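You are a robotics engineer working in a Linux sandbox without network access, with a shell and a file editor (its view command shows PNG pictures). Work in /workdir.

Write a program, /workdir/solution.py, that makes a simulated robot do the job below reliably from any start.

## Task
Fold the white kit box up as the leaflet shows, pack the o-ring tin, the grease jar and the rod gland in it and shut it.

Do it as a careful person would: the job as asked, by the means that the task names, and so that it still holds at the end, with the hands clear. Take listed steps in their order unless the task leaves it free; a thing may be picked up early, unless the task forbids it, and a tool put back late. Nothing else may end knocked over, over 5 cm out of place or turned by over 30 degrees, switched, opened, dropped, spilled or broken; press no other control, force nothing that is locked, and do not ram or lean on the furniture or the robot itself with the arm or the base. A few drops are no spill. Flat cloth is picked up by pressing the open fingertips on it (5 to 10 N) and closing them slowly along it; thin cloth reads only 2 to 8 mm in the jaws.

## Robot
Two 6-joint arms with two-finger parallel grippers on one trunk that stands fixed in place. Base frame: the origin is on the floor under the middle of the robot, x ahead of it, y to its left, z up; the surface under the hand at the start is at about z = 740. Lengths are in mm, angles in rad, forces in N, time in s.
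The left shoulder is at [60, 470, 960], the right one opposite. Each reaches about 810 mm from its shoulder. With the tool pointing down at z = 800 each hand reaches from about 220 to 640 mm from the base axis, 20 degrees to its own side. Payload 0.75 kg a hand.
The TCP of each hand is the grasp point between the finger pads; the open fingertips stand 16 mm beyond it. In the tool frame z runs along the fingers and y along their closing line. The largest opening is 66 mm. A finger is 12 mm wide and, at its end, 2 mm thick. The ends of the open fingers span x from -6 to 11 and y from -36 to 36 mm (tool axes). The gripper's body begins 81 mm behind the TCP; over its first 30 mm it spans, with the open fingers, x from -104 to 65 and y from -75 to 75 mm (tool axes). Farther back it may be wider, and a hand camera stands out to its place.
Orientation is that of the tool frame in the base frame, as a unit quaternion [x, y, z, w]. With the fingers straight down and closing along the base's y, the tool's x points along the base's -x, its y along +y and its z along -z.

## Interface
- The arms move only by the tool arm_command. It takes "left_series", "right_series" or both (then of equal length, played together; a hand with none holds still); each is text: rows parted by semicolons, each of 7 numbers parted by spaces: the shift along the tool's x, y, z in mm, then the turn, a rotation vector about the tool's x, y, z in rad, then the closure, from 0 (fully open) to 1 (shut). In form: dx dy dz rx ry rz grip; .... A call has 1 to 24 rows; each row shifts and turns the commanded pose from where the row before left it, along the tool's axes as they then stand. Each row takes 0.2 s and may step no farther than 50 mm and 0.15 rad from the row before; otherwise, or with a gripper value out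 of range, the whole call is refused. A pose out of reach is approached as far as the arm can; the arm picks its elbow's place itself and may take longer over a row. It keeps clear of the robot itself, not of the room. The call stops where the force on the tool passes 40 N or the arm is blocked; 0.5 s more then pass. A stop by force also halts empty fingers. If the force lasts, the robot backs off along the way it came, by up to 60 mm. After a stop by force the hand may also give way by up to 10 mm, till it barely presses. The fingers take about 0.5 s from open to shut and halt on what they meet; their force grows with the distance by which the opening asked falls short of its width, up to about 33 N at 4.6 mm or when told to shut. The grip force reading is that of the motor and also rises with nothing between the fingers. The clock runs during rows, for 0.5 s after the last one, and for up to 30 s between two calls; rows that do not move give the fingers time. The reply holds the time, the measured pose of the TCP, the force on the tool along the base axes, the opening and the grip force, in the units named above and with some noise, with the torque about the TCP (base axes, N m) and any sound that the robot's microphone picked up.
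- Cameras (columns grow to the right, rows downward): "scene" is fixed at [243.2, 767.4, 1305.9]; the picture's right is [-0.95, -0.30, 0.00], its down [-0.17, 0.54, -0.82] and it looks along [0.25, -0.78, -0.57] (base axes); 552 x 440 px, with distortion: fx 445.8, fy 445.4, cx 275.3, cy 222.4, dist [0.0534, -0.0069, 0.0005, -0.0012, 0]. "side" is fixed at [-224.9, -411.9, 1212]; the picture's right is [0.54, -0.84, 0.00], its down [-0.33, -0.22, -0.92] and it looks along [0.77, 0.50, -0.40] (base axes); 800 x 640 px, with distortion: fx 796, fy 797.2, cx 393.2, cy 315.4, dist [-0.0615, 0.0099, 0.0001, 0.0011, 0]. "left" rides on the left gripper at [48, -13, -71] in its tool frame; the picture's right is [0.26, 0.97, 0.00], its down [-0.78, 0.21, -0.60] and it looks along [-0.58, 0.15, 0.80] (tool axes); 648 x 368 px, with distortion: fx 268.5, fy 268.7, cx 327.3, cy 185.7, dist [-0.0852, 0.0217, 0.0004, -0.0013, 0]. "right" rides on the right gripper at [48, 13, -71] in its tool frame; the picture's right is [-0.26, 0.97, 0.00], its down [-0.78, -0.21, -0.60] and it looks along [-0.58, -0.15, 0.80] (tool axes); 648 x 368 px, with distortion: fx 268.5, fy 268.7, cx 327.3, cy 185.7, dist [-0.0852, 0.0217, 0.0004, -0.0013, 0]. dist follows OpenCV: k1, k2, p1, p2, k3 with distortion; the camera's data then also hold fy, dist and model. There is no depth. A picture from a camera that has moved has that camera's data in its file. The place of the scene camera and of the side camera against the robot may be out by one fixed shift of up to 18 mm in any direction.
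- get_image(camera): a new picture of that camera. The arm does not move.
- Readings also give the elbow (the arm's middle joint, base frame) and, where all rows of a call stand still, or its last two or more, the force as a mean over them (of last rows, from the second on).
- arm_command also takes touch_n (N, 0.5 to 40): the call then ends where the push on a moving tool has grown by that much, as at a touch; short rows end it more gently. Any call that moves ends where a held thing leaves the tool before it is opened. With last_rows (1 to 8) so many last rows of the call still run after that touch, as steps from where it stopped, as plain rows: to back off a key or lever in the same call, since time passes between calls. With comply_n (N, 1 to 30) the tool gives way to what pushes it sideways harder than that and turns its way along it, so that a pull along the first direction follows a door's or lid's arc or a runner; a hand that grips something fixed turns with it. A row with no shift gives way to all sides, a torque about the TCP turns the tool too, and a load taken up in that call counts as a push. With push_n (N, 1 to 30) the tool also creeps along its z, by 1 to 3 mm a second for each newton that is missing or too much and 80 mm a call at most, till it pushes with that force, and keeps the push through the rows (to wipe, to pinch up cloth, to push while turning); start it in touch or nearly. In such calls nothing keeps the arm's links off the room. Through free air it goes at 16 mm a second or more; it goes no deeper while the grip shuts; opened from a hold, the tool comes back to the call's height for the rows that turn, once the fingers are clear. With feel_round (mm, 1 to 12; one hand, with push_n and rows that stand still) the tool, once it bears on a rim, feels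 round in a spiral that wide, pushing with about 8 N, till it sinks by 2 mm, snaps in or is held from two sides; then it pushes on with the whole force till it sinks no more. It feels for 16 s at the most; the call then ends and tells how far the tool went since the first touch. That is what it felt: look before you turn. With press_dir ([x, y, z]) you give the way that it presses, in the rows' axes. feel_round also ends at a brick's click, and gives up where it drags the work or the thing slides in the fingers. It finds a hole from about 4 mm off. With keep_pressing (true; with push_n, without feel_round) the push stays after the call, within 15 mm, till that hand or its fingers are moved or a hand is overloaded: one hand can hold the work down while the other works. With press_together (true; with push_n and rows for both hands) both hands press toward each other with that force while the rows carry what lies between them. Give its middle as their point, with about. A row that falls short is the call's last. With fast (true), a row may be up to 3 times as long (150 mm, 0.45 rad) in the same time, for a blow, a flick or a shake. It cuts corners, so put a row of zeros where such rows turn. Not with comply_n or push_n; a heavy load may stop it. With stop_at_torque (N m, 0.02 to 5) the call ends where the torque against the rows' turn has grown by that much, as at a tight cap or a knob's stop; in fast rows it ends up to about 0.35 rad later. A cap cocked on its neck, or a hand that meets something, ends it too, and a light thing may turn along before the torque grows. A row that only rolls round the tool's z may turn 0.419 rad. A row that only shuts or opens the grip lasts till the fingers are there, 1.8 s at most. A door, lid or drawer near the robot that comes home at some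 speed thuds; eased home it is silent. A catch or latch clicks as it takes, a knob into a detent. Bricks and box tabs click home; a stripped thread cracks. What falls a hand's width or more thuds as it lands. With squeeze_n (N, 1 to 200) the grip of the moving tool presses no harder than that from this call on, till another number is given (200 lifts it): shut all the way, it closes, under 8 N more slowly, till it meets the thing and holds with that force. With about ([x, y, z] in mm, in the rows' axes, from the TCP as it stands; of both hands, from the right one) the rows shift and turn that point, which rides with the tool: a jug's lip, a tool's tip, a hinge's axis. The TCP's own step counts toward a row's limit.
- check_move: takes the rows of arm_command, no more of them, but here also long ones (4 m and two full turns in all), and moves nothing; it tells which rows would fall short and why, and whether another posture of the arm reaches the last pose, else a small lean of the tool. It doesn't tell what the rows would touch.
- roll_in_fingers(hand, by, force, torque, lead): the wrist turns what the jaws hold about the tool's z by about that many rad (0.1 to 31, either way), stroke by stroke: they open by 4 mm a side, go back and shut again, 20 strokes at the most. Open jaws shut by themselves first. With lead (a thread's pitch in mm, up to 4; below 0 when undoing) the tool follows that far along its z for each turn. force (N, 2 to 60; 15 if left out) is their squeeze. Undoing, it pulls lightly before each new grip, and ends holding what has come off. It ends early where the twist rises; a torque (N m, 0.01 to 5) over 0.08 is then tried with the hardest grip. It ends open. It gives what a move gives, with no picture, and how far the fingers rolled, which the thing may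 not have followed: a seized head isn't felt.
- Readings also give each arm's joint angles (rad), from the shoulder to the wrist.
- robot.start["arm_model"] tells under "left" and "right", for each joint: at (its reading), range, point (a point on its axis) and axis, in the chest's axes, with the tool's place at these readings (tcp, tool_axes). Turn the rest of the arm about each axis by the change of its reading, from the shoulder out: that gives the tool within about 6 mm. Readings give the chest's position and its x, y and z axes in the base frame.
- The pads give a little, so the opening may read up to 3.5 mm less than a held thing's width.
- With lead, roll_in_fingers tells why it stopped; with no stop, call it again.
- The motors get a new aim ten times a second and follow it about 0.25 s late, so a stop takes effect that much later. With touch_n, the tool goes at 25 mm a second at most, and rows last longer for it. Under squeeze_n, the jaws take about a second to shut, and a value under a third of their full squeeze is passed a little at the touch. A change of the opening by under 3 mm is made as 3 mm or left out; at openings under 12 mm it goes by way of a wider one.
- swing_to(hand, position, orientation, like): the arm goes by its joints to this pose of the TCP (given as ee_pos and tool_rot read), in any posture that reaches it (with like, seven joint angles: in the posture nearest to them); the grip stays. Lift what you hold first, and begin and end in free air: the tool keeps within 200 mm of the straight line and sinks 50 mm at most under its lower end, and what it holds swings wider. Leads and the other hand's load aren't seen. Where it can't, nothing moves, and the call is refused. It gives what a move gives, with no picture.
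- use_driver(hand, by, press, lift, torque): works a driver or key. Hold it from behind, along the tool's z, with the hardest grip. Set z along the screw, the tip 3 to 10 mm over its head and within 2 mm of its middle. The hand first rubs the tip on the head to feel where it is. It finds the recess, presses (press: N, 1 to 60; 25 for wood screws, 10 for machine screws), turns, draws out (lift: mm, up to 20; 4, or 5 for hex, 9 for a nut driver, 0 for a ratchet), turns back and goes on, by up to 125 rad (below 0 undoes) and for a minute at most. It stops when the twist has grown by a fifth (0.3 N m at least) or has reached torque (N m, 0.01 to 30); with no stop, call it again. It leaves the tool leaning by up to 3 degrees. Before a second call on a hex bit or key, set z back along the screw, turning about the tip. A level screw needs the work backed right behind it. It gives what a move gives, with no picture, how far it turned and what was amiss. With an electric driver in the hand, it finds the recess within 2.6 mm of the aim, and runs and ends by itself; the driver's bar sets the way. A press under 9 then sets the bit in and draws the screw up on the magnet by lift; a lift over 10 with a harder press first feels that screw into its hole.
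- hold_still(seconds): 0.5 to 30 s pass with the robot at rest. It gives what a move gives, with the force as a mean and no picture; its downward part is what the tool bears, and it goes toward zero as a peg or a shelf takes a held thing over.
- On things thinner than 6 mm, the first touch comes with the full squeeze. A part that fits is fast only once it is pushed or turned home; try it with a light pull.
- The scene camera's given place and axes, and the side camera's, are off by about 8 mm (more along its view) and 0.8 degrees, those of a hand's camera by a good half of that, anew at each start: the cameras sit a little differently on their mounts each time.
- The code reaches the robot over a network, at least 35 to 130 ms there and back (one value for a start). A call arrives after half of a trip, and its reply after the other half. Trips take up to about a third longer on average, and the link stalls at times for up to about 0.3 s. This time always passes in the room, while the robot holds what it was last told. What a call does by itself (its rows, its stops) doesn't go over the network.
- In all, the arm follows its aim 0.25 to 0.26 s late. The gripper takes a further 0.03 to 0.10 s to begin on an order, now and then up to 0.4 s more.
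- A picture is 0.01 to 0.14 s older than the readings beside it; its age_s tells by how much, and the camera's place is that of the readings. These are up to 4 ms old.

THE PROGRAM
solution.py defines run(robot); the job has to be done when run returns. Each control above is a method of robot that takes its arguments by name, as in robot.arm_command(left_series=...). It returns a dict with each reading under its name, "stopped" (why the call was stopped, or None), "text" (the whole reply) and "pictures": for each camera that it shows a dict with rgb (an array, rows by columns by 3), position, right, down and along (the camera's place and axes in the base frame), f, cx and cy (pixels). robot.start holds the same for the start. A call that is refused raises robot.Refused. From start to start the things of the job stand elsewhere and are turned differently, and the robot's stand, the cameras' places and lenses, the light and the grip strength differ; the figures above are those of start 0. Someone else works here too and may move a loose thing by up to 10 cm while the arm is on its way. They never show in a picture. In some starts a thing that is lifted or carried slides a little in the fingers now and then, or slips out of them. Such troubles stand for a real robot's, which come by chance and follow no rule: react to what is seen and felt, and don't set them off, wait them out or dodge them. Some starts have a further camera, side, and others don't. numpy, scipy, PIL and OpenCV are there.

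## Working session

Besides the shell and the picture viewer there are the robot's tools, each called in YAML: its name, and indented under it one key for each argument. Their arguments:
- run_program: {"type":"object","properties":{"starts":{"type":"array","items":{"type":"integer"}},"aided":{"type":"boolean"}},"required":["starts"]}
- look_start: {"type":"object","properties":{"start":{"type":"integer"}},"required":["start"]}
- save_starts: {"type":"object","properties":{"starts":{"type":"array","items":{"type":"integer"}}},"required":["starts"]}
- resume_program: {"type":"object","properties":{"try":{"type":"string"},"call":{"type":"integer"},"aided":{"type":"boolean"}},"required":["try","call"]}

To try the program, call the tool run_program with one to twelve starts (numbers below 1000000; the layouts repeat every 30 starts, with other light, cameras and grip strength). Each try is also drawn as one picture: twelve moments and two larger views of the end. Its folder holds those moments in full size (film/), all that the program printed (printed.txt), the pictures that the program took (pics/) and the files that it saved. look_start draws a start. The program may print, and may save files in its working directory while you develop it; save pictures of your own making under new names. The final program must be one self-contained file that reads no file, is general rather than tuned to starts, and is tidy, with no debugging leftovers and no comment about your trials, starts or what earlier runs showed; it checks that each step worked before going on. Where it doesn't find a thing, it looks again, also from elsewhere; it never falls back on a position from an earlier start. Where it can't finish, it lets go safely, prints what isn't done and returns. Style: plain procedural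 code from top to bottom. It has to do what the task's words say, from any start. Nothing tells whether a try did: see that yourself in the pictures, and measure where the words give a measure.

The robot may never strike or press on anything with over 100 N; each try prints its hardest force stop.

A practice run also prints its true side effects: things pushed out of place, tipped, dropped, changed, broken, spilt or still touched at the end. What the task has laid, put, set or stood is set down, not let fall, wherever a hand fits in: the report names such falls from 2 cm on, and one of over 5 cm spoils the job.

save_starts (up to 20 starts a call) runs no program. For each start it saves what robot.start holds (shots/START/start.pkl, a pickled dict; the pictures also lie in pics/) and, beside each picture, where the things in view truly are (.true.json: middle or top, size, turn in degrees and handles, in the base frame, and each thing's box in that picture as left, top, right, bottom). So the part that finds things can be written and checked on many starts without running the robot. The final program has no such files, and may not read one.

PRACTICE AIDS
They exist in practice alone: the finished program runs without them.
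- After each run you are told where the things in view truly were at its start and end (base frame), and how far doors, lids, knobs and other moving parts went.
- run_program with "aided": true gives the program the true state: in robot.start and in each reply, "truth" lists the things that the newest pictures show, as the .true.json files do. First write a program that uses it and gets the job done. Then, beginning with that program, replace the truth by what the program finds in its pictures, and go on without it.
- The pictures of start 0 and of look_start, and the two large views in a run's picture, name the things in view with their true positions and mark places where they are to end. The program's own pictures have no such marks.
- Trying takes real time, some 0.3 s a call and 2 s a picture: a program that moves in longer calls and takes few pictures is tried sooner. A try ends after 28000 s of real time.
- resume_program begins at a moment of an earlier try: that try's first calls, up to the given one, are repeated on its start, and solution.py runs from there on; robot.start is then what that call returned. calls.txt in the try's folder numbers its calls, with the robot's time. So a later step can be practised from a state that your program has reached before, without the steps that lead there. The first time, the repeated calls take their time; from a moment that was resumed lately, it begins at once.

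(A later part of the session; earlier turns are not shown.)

```bash
cd /workdir; ls; ls dev; wc -l dev/*.py; cat b.sh lg.sh l2.sh l3.sh
```

```text
__pycache__
b.sh
dev
geo.py
l2.sh
l3.sh
lg.sh
lib0.py
pics
rect.py
runs
shots
solution.py
start0
tab.py
v
aud.py
aud2.py
aud3.py
aud4.py
aud5.py
core.py
crop.py
ctl.py
do.py
do2.py
do3.py
do4.py
do5.py
do6.py
e1.py
e10.py
e11.py
e12.py
e13.py
e14.py
e15.py
e16.py
e17.py
e18.py
e19.py
e2.py
e20.py
e21.py
e22.py
e23.py
e24.py
e25.py
e26.py
e27.py
e28.py
e29.py
e3.py
e4.py
e5.py
e6.py
e7.py
e8.py
e9.py
fing.py
fing2.py
fit0.py
fr.py
fr2.py
fr3.py
fr4.py
hull.py
kin.py
kin2.py
lay.py
lib.py
model.py
mont.py
o3.py
ops.py
opt.py
opt2.py
stiff.py
stiff2.py
t2.py
t3.py
t4.py
view.py
vis.py
    16 dev/aud.py
    11 dev/aud2.py
    12 dev/aud3.py
    11 dev/aud4.py
     5 dev/aud5.py
    23 dev/core.py
     8 dev/crop.py
   161 dev/ctl.py
    33 dev/do.py
    37 dev/do2.py
    66 dev/do3.py
   127 dev/do4.py
    76 dev/do5.py
    50 dev/do6.py
    17 dev/e1.py
     7 dev/e10.py
    20 dev/e11.py
    13 dev/e12.py
     7 dev/e13.py
     7 dev/e14.py
     8 dev/e15.py
     5 dev/e16.py
    18 dev/e17.py
    11 dev/e18.py
     7 dev/e19.py
    17 dev/e2.py
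    18 dev/e20.py
    16 dev/e21.py
    12 dev/e22.py
     6 dev/e23.py
     9 dev/e24.py
     8 dev/e25.py
     8 dev/e26.py
    10 dev/e27.py
    10 dev/e28.py
    14 dev/e29.py
    20 dev/e3.py
    25 dev/e4.py
    14 dev/e5.py
    29 dev/e6.py
    24 dev/e7.py
    22 dev/e8.py
    10 dev/e9.py
    61 dev/fing.py
    65 dev/fing2.py
    75 dev/fit0.py
    19 dev/fr.py
    18 dev/fr2.py
     9 dev/fr3.py
    17 dev/fr4.py
    32 dev/hull.py
    44 dev/kin.py
    29 dev/kin2.py
    22 dev/lay.py
    90 dev/lib.py
    22 dev/model.py
    13 dev/mont.py
     5 dev/o3.py
    46 dev/ops.py
    24 dev/opt.py
    23 dev/opt2.py
    16 dev/stiff.py
    14 dev/stiff2.py
    16 dev/t2.py
    13 dev/t3.py
    14 dev/t4.py
    19 dev/view.py
    97 dev/vis.py
  1831 total
#!/bin/bash
cd /workdir; cat dev/core.py dev/vis.py dev/ctl.py dev/model.py dev/ops.py dev/do.py dev/do2.py dev/do3.py dev/do4.py dev/do5.py dev/do6.py "$@" > solution.py; python3 -m py_compile solution.py
#!/bin/bash
d=$(ls -d /workdir/runs/*_start* | tail -1); echo $d; grep -v '^#[0-9]*  [lr] ' $d/log.txt | sed 's/ t=[0-9.]*//; s/  */ /g' | cut -c1-${1:-200}
#!/bin/bash
/workdir/lg.sh ${1:-150} | grep -E "\[[a-z ]*\] #|\*|>>|!!|saved|picked|${2:-zzzz}"
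#!/bin/bash
/workdir/lg.sh ${1:-170} | sed 's/rs=[0-9.]* //; s/ls=[0-9.]* //; s/[rl][fb]e=[89][0-9] //g; s/fw=[89][0-9] wt=8[0-9] iw=9[0-9]//; s/\.0\([],]\)/\1/g'
```

```bash
cd /workdir; cat dev/core.py dev/vis.py dev/ctl.py
```

```text
import numpy as np, time, os, pickle, cv2
from scipy.spatial.transform import Rotation as Rot
from scipy.ndimage import map_coordinates
np.set_printoptions(precision=1,suppress=True,linewidth=200)
DOWN=np.array([[-1.,0,0],[0,1,0],[0,0,-1]]); UP=np.array([0,0,1.])
def turn(ax,a): return Rot.from_rotvec(np.asarray(ax,float)*np.radians(a)).as_matrix()
def Rz(a): return turn([0,0,1],a)
def Rx(a): return turn([1,0,0],a)
def Ry(a): return turn([0,1,0],a)
def unit(v): v=np.asarray(v,float); return v/np.linalg.norm(v)
def ori(az,tilt=0,roll=0): return Rz(az)@Ry(-tilt)@Rz(roll)@DOWN
def frame(z,y):
    z=unit(z); y=unit(np.asarray(y,float)-z*np.dot(y,z)); return np.column_stack([np.cross(y,z),y,z])
SH={'left':np.array([60,470,960.]),'right':np.array([60,-470,960.])}
L1,L2,L3,EO=305.9,300.0,199.8,0.1958
HANDS=('left','right')
def ik(h,T):
    w=T[:3,3]-L3*T[:3,2]-SH[h]; phi=np.arctan2(w[1],w[0]); r=np.hypot(w[0],w[1]); d0=np.hypot(r,w[2]); d=min(d0,L1+L2-.1)
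    a=np.arctan2(r,w[2])-np.arccos((L1*L1+d*d-L2*L2)/(2*L1*d)); b=np.pi-np.arccos((L1*L1+L2*L2-d*d)/(2*L1*L2))
    M=(Rz(np.degrees(phi))@Ry(np.degrees(a+b))).T@T[:3,:3]
    q4,q5,q6=np.arctan2(M[1,2],M[0,2]),np.arccos(np.clip(M[2,2],-1,1)),np.arctan2(M[2,1],-M[2,0])
    s=1 if h=='right' else -1
    return np.array([s*phi,a-EO,b+EO,s*q4,q5,s*q6]),d0
from scipy.ndimage import map_coordinates
TABLE=740.0; CARD=2.7
def H(R,p): T=np.eye(4); T[:3,:3]=R; T[:3,3]=p; return T
def inv(T): return H(T[:3,:3].T,-T[:3,:3].T@T[:3,3])
def app(T,P): return np.asarray(P,float)@T[:3,:3].T+T[:3,3]
def nudge(x): return H(Rot.from_rotvec(x[:3]).as_matrix(),x[3:6])
def diff(A,B):
    D=inv(A)@B; return np.r_[Rot.from_matrix(D[:3,:3]).as_rotvec(),D[:3,3]]
def given(c):
    U,_,V=np.linalg.svd(np.column_stack([c['right'],c['down'],c['along']])); return H(U@V,c['position'])
def pix(c,Q):
    z=np.maximum(Q[...,2],1e-3); x=Q[...,0]/z;y=Q[...,1]/z
    k1,k2,p1,p2,k3=c['dist'];r=np.minimum(x*x+y*y,3);d=1+k1*r+k2*r*r+k3*r**3
    return np.stack([c['f']*(x*d+2*p1*x*y+p2*(r+2*x*x))+c['cx'],c['fy']*(y*d+p1*(r+2*y*y)+2*p2*x*y)+c['cy']],-1)
def project(c,T,P): return pix(c,app(inv(T),P))
def mount0(h):
    s=1 if h=='left' else -1
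    return H(Rot.from_euler('ZYX',[90-s*14.85,0,-36.65],degrees=True).as_matrix(),[48,-13*s,-71.])
def finger_edges(op):
    P=[];T=[];N=[]; y=op/2
    for s in(1,-1):
        for a,b,n in [((0,y,16.07),(5.6,y,16.07),(0,0,1)),((-2.8,y+.2,14.07),(-16.3,y+3.9,-23.9),(-1,0,0)),((8.3,y+3.36,13.07),(13.4,y+14,-11.9),(1,1,0))]:
            a,b,n=np.array([a,b,n])*[1,s,1]
            for u in np.linspace(0,1,10): P.append(a+(b-a)*u);T.append(unit(b-a));N.append(n)
    return np.array(P),np.array(T),np.array(N,float)
def normals(c,T,P,Tn,N):
    u=project(c,T,P); t=project(c,T,P+Tn*.3)-u; t/=np.linalg.norm(t,axis=1,keepdims=True)+1e-12; n=np.c_[t[:,1],-t[:,0]]
    return u,n*np.sign(((project(c,T,P+N*.3)-u)*n).sum(1))[:,None],t
def gauss_newton(f,x,steps,W,scale,x0=None,its=3):
    x0=np.zeros(len(x)) if x0 is None else x0
    for _ in range(its):
        r=f(x); J=np.array([(f(x+d)-r)/d.sum() for d in np.diag(steps)]).T
        w=1/(1+(r/(2*scale))**2)/scale**2; A=J.T@(J*w[:,None])
        x=x-np.linalg.solve(A+W,J.T@(w*r)+W@(x-x0))
    return x,A,f(x)
def fit_mount(h,c,op):
    g=cv2.GaussianBlur(c['rgb'].astype(np.float32).mean(2),(0,0),0.6); M=finger_edges(op); x=np.zeros(6)
    W=np.diag([1/.005]*3+[1/3.6]*3)**2
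    for rg in(30,22,15,8,4,2,2):
        u,n,_=normals(c,mount0(h)@nudge(x),*M); s=np.arange(-rg-2,rg+2.01,.25); X=u[:,None]+n[:,None]*s[None,:,None]
        pr=map_coordinates(g,[X[...,1],X[...,0]],order=1,mode='nearest'); d=pr[:,12:-4]-pr[:,4:-12]; d[pr[:,:-16]>75]=0
        tg=u+n*s[8:-8][d.argmax(1)][:,None]; ok=d.max(1)>25
        x,A,r=gauss_newton(lambda x:((project(c,mount0(h)@nudge(x),M[0])-tg)*n).sum(1)[ok],x,[1e-4]*3+[.01]*3,W,rg/5)
    return mount0(h)@nudge(x),(abs(r)<0.8).sum()/len(ok)
def finger_mask(c,M,op):
    m=np.zeros(c['rgb'].shape[:2],np.uint8); y=op/2
    for s in(1,-1):
        V=np.array([(x,s*(y+yy),z) for x,yy,z in[(-2.1,0,16),(7.7,0,16),(7.7,2,16),(-2.1,2,16),(-22,5,-40),(19,5,-40),(19,26,-40),(-22,26,-40)]])
        V2=np.array([(x,s*(y+yy),z) for x in(-26,21) for yy,z in[(5,-40),(28,-40),(28,-62),(4,-62)]])
        for U in(V,V2):
            E=np.array([a+(b-a)*u for a in U for b in U for u in(0,.25,.5)])
            cv2.fillConvexPoly(m,cv2.convexHull(np.clip(project(c,M,E),-3000,3000).astype(np.int32)),1)
    return cv2.dilate(m,np.ones((5,5)))>0
HALF=[(0,-198.4),(35,-198.4),None,(38,-201.4),(68,-201.4),None,(71,-198.4),(91.4,-198.4),(94.1,-143),None,(99.5,-143),(138.5,-143),(148,-123),(147.7,-83.3),None,(149.5,-83.3),(149.5,83.3),None,(147.3,83.3),(147,123.5),(137.3,143),(104,143),None,(104.7,150.2),(115.6,159.9),(123.6,171),(130.9,184.5),(136,195.7),(135.3,276.7),(91.5,293.9),None,(85.6,303),(74.7,344.8),(0,344.8)]
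LINES=[((38,-79.7),(68,-79.7),1,3.),((99,-88),(99,-136),1,1.8),((97.7,88),(97.7,136),1,2.),((96.2,-75),(96.2,75),2,5),((0,86.4),(90,86.4),2,5),((103,83.2),(143,83.2),2,5),((103,-82.6),(143,-82.6),2,5),((0,139.4),(85,139.4),2,5),((91,152),(91,288),2,5),((0,300.2),(80,300.2),2,5)]
def blank(step=5):
    P=[];N=[];K=[];I=[]
    segs=[(a,b,0,0) for a,b in zip(HALF,HALF[1:]) if a and b]+LINES
    for s in(1,-1):
        for i,(a,b,k,w) in enumerate(segs):
            a=np.array(a,float);b=np.array(b,float);L=np.linalg.norm(b-a); t=(b-a)/L; n=max(1,int((L-3)/step))
            for u in (np.arange(n)-(n-1)/2)*step+L/2:
                P.append([*((a+t*u)*[s,1]),CARD]);N.append([t[1]*s,-t[0],0]);K.append(k);I.append(i)
    return np.array(P),np.cross([0,0,1],N),np.array(N),np.array(K),np.array(I),segs
def search(c,T,P,Tn,N,K,rg,mask):
    if 'g' not in c: c['g']=cv2.GaussianBlur(c['rgb'].astype(np.float32),(0,0),0.7); c['white']=np.percentile(c['g'][...,2],92)
    g=c['g']; white=c['white']; u,n,t=normals(c,T,P,Tn,N); hh,ww=g.shape[:2]
    s=np.arange(-rg-5,rg+5.01,.5); X=u[:,None]+n[:,None]*s[None,:,None]
    get=lambda im,X,**k:map_coordinates(im,[X[...,1],X[...,0]],order=1,cval=np.nan,**k)
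    pr=np.mean([get(g[...,2],X+t[:,None]*k) for k in(-1.5,0,1.5)],0)/white
    if mask is not None: pr[get(mask.astype(np.float32),X)>0]=np.nan
    at=lambda k:pr[:,10+k:pr.shape[1]-10+k]
    step=np.where(at(-6)>0.72,at(-2)-at(2),0)/0.13
    slit=np.where(np.minimum(at(-10),at(10))>0.72,np.minimum(at(-10),at(10))-(at(-2)+at(0)+at(2))/3,0)/0.13
    lo=(at(-3)+at(-1)+at(1)+at(3))/4
    crease=np.where((lo>0.65)&(abs(at(-10)-at(10))<0.06),(at(-10)+at(-9)+at(9)+at(10))/4-lo,0)/0.03
    d=np.nan_to_num(np.choose(K[:,None],[step,slit,crease])); d[np.isnan(at(-10)+at(10)+at(0))]=0
    k=(d*(1-0.3*(s[10:-10]/rg)**2)).argmax(1); r=np.arange(len(P)); ok=(d[r,k]>1)&(k>0)&(k<d.shape[1]-1)&(app(inv(T),P)[:,2]>20)
    k=np.clip(k,1,d.shape[1]-2)
    k=np.clip(k+np.stack([d[r,k-1],d[r,k],d[r,k+1]]).argmax(0)-1,1,d.shape[1]-2)
    a,b,e=d[r,k-1],d[r,k],d[r,k+1]; ok&=(a>0)&(e>0)
    off=s[10:-10][k]+0.5*np.clip((a-e)/(2*(a-2*b+e)-1e-9),-.5,.5)
    return u+n*off[:,None],n,ok
def fit_view(c,T0,M,W,mask,ranges):
    P,Tn,N,K=M[:4]; x=np.zeros(6)
    for rg in ranges:
        tg,n,ok=search(c,T0@nudge(x),P,Tn,N,K,rg,mask)
        if rg>8: ok&=K<2
        wt=np.where(K==2,0.5,1)[ok]
        x,A,r=gauss_newton(lambda x:((project(c,T0@nudge(x),P[ok])-tg[ok])*n[ok]).sum(1)*wt,x,[1e-4]*3+[.01]*3,W,max(0.6,rg/3),its=2)
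    T=T0@nudge(x); res=np.full(len(P),np.nan); res[ok]=-r/wt/((project(c,T,P+N)-project(c,T,P))*n).sum(1)[ok]
    return T,A,r,res
def fk(h,q):
    s=1 if h=='right' else -1
    def J(ax,a): return H(Rot.from_rotvec(np.eye(3)[ax]*a).as_matrix(),[0,0,0])
    def Z(l): return H(np.eye(3),[0,0,l])
    return H(np.eye(3),SH[h])@J(2,s*q[0])@J(1,q[1]+EO)@Z(L1)@J(1,q[2]-EO)@Z(L2)@J(2,s*q[3])@J(1,q[4])@Z(L3)@J(2,s*q[5])
class S: pass
FRIC=np.radians([.13,.45,.5,.15,.22,.1]); FRIC_LOAD=np.radians([0,.38,0,0,0,0]); SAG=np.radians([0,.57,.22,0,.4,0])
def loads(q):
    a=q[1]+q[2]; g5=np.sin(a)*np.cos(q[4])+np.cos(a)*np.sin(q[4])*np.cos(q[3]); g3=np.sin(a)+.25*g5
    return np.array([0,1.4*np.sin(q[1]+EO)+g3,g3,0,g5,0])
def lead(h,q): g=loads(q); return (FRIC+FRIC_LOAD*abs(g))*S.dir[h]-SAG*g
STIFF=np.array([150,200,170,60,85,40])*1e3
def jac(h,q,p=(2.8,0,16)):
    a=app(fk(h,q),p); return np.array([(app(fk(h,q+d),p)-a)/1e-5 for d in np.eye(6)*1e-5]).T
def log(*a):
    print(*a,file=S.out,flush=True)
def joints(h): return np.array(S.r[h+'_joint angles'])[[0,1,3,4,5,6]]
def readpose(h): return H(Rot.from_quat(S.r[h+'_tool_rot']).as_matrix(),S.r[h+'_ee_pos'])
def slack(h): return inv(fk(h,joints(h)))@readpose(h)
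def felt_cmd(h): q=joints(h); return fk(h,q+lead(h,q))@slack(h)
def init(robot):
    S.robot=robot; S.r=robot.start; S.cmd={}; S.grip={}; S.log=[]; S.truth={}; S.out=open('log.txt','w'); S.calls=0
    S.data=[]; S.fresh=set(); S.goal={}; S.dir={}; S.trust={}; S.mount={}
    S.x=np.zeros(27); S.P=np.diag(np.r_[np.tile([.03,.015,.02,.06,.035,.04,.01,.01,.005,6,6,6],2),.02,4,4]**2)
    for h in HANDS:
        S.grip[h]=0.0; S.dir[h]=np.zeros(6); S.cmd[h]=H(DOWN,felt_cmd(h)[:3,3]); S.trust[h]=2
    note(robot.start)
def note(r):
    for t in r.get('truth') or []: n=t['name'].replace('white kit box ',''); S.truth[n]=t; S.fresh.add(n)
def base(h,x):
    k=12*(h=='right'); return H(np.eye(3),SH[h])@nudge(x[k+6:k+12])@H(np.eye(3),-SH[h]),x[k:k+6]
def tool(h,q=None,x=None):
    B,d=base(h,S.x if x is None else x); return B@fk(h,joints(h)+d)@slack(h) if q is None else B@fk(h,q+d)
def solve(h,T):
    B,d=base(h,S.x); q,r=ik(h,inv(B)@T); return q-d,r
def boxT(x=None):
    x=S.x if x is None else x; return H(Rz(np.degrees(x[24])),[x[25],x[26],TABLE])
def txt(rs): return '; '.join(' '.join('%.5f'%v for v in r) for r in rs)
def line(A,B,step=35,rstep=.11):
    rv=Rot.from_matrix(A[:3,:3].T@B[:3,:3]).as_rotvec(); d=B[:3,3]-A[:3,3]
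    n=int(max(1,np.ceil(np.linalg.norm(d)/step),np.ceil(np.linalg.norm(rv)/rstep)))
    return [H(A[:3,:3]@Rot.from_rotvec(rv*i/n).as_matrix(),A[:3,3]+d*i/n) for i in range(1,n+1)]
def goal(h): return S.goal.get(h) if h in S.goal else tool(h)
def play(paths,tag='',still=(),**kw):
    """paths: hand -> list of (T,g) in true coordinates, one a row"""
    n=max(len(v) for v in paths.values()); cmds={}; far=None
    for h,v in paths.items():
        v=v+[v[-1]]*(n-len(v)); q0=solve(h,goal(h))[0]; out=[]
        for T,g,*F in v:
            q,d=solve(h,T)
            if d>590 or abs(q[5])>3 or abs(q[3])>3 or q[1]>1.16: far=(h,T[:3,3],d,q*57.3)
            if d>604 or abs(q[5])>3.05: raise RuntimeError('far %s'%(far,))
            S.dir[h]=np.clip(S.dir[h]+np.clip((q-q0)/np.radians(.1),-1,1),-1,1)*(h not in still); q0=q
            out.append((fk(h,q+lead(h,q)+(jac(h,q).T@F[0]/STIFF if F else 0)),g))
        cmds[h]=out; S.goal[h]=v[-1][0]
    if far: log('!! far',*far)
    rows={h:[] for h in paths}; at=dict(S.cmd)
    for i in range(n):
        k=max(len(line(at[h],cmds[h][i][0],49,.148)) for h in paths)
        for h in paths:
            A=at[h]; B,g=cmds[h][i]; rv=Rot.from_matrix(A[:3,:3].T@B[:3,:3]).as_rotvec()/k
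            for j in range(k): rows[h].append([*((A[:3,:3]@Rot.from_rotvec(rv*j).as_matrix()).T@(B[:3,3]-A[:3,3])/k),*rv,g])
            at[h]=B; S.grip[h]=g
    S.cmd=at; ok=True; S.heard=[]
    for i in range(0,len(rows[h]),24):
        S.r=S.robot.arm_command(**{h+'_series':txt(rows[h][i:i+24]) for h in paths},**kw); S.calls+=1
        S.data.append({k:v for k,v in S.r.items() if k not in('pictures','truth','text')}|{'cmd':dict(S.cmd),'last':i+24>=len(rows[h])})
        extra=[l for l in S.r['text'].split('\n') if not l.startswith(('left_','right_','time_s','chest','left joints','right joints','truth','stops so far'))]
        if extra: log('   >>',extra)
        if S.r['stopped'] or 'out of reach' in S.r['text']:
            ok=False
            for h in paths: show(h,'stopped'); S.cmd[h]=readpose(h); S.goal[h]=tool(h); S.dir[h]*=0; S.trust[h]=0
            break
    for h in paths: show(h,tag)
    return ok
def show(h,tag=''):
    T=tool(h); G=goal(h); B=boxT()
    log('#%d'%S.calls,tag,h[0],'t=%.1f'%S.r['time_s'],'box',app(inv(B),T[:3,3]),'err',B[:3,:3].T@(T[:3,3]-G[:3,3]),'F',S.r[h+'_wrist_force'],'op',S.r[h+'_opening'],'d %d'%solve(h,G)[1])
def way(h,Ts,g=None,step=35):
    A=goal(h); out=[]
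    for B in Ts:
        if isinstance(B,tuple): B,g=B
        out+=[(T,S.grip[h] if g is None else g) for T in line(A,B,step)]; A=B
    return out
def move(h,Ts,g=None,step=35,tag='',extra=0,**kw):
    if not isinstance(Ts,list): Ts=[Ts]
    v=way(h,Ts,g,step); return play({h:v+[v[-1]]*extra},tag,**kw)
def jline(h,A,B):
    qa,qb=solve(h,A)[0],solve(h,B)[0]; n=int(max(1,np.ceil(max(abs(qb-qa)/[.07,.07,.09,.11,.11,.12]))))
    return [tool(h,qa+(qb-qa)*i/n) for i in range(1,n+1)]
def learn(h):
    if abs(S.dir[h][:3]).min()<.99: return
    S.trust[h]=min(S.trust[h]+1,4); q=solve(h,goal(h))[0]; S.cmd[h]=S.cmd[h]@nudge(diff(S.cmd[h],felt_cmd(h))/S.trust[h])
def travel(h,T,g=None,tag=''):
    g=S.grip[h] if g is None else g
    ok=play({h:[(X,g) for X in jline(h,goal(h),T)]+[(T,g)]},tag)
    if ok: learn(h)
    return ok
def snap(cam,tag=''):
    r=S.robot.get_image(camera=cam); note(r); S.calls+=1
    c=r['pictures'][cam]
    S.log.append(dict(tag=tag,cam=cam,pic=dict(c),truth=r.get('truth'),x=S.x.copy(),mount=dict(S.mount),read={k:v for k,v in S.r.items() if k not in('pictures','truth')}))
    return c
def angles(tag=''):
    b=S.truth['white kit box']
    log('   [%s] #%d'%(tag,S.calls),b['centre'],b['yaw'],b['tilt'],' '.join('%s=%.0f'%(''.join(w[0] for w in n.split()),S.truth[n]['now']) for n in PANELS if n in S.fresh and abs(S.truth[n].get('now',0))>1.5)); S.fresh=set()
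def look(tag='',cams=('scene','side')):
    for c in cams: snap(c,tag)
    angles(tag)
def dump(): pickle.dump(S.log,open('log.pkl','wb')); pickle.dump(S.data,open('data.pkl','wb'))
def save(name):
    pickle.dump({k:v for k,v in vars(S).items() if k not in('robot','log','out','r') and not k.startswith('__')},open(name+'.pkl','wb')); log('saved',name,'at call',S.calls)
def load(path):
    for k,v in pickle.load(open(path,'rb')).items(): setattr(S,k,v)
    if 'sag' in vars(S):
        del S.sag
        for h in HANDS: S.cmd[h]=felt_cmd(h); S.trust[h]=1
def calib_view(h,c,M):
    f=lambda x:inv(boxT(x))@tool(h,None,x)@S.mount[h]
    T0=f(S.x); J=np.array([diff(T0,f(S.x+d))/1e-4 for d in np.eye(len(S.x))*1e-4]).T
    Q=np.diag([.002]*3+[.5]*3)**2; C=J@S.P@J.T+Q; W=np.linalg.inv(C); sg=np.sqrt(C[0,0]+C[1,1])
    mask=finger_mask(c,S.mount[h],S.r[h+'_opening']); best=None
    starts=[np.zeros(6)]+([s*np.linalg.cholesky(C)[:,k]*1.3 for k in range(3) for s in(1,-1)] if sg>.025 else [])
    for d in starts:
        T,A,r,res=fit_view(c,T0@nudge(d),M,W,mask,(30,20,12,8,4,3) if sg>.025 else (12,8,4,3)); sc=(abs(r)<1).sum()
        if best is None or sc>best[0]: best=(sc,T,A,len(r))
    sc,T,A,n=best
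    z=diff(T0,T); z=np.linalg.solve(A+W*1e-3,(A+W)@z) if len(starts)==1 else z
    Rm=np.linalg.inv(A+W*1e-3)*2+Q; Sg=J@S.P@J.T+Rm; chi=z@np.linalg.solve(Sg,z)
    log('   calib',h,sc,n,'z',z*[57.3,57.3,57.3,1,1,1],'chi %.1f'%chi)
    if sc<40 or chi>60: return False
    qg=solve(h,goal(h))[0]
    K=S.P@J.T@np.linalg.inv(Sg); S.x=S.x+K@z; S.P=S.P-K@J@S.P; S.goal[h]=tool(h,qg); return True
def fit_reach(h,p,R,dmax=565):
    p=np.array(p,float)
    while ik(h,H(R,p))[1]>dmax: p=p+unit((SH[h]-p)*[1,1,0])*5
    return H(R,p)
def azim(h,p): return np.degrees(np.arctan2(p[1]-SH[h][1],p[0]-SH[h][0]))
def park(h): return H(ori(0),[330,400 if h=='left' else -400,1000])
def calibrate():
    b=S.truth['white kit box']; S.x[24:27]=np.radians(b['yaw']),*b['centre'][:2]; S.P[24:,24:]=np.diag([.005,.4,.4])**2
    M=blank()
    for h in HANDS:
        S.mount[h],qual=fit_mount(h,S.r['pictures'][h] if S.r.get('pictures') else S.robot.start['pictures'][h],66); log(h,qual)
    for h,s in(('left',1),('right',-1)):
        if h=='right': travel('left',park('left'))
        else: travel('right',park('right'))
        for b,az,tilt,roll in [([-60,0,220],0,0,0),([-40,-40,120],0,10,45),([30,0,110],0,40,110),([0,0,150],0,10,0),([0,30,110],0,35,-110),([-80,0,110],40,30,0),([-60,s*100,130],-20,-10,-30)]:
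            p=app(boxT(),b); travel(h,fit_reach(h,p,ori(azim(h,p)+az*s,tilt,s*roll))); calib_view(h,snap(h),M)
    travel('right',park('right'))
    log(S.x*np.r_[np.tile([57.3]*9+[1]*3,2),57.3,1,1])
def tipat(R,p,side=0,op=0,x=2.8):
    """tool pose (box frame R,p) with a fingertip at p"""
    return boxT()@H(R,np.asarray(p,float)-R@[x,side*op/2,16.07])
def lowtip(R,p,side=0,op=0):
    """as tipat, but p's height is that of the tip's lowest corner"""
    c=np.array([[x,y,0] for x in(-4.9,4.9) for y in((-2.1,2.1) if side==0 else (0,2.1*side))])@R.T
    return tipat(R,np.asarray(p,float)-[0,0,c[:,2].min()],side,op)

def truebox():
    b=S.truth['white kit box']; S.x[24:27]=np.radians(b['yaw']),*b['centre'][:2]
def hold(h,p,tilt,roll=0,f=20):
    B=boxT(); yaw=np.degrees(S.x[24]); p=np.array([*p,0.])
    R=ori(azim(h,app(B,p))-yaw,tilt,roll)
    travel(h,lowtip(R,p+[0,0,100]),1.0); T=lowtip(R,p+[0,0,2.7])
    play({h:way(h,[lowtip(R,p+[0,0,12])])+way(h,[T])[-1:]+[(T,1.,np.array([0,0,-f*k])) for k in(.2,.5,1)]},'hold')
```

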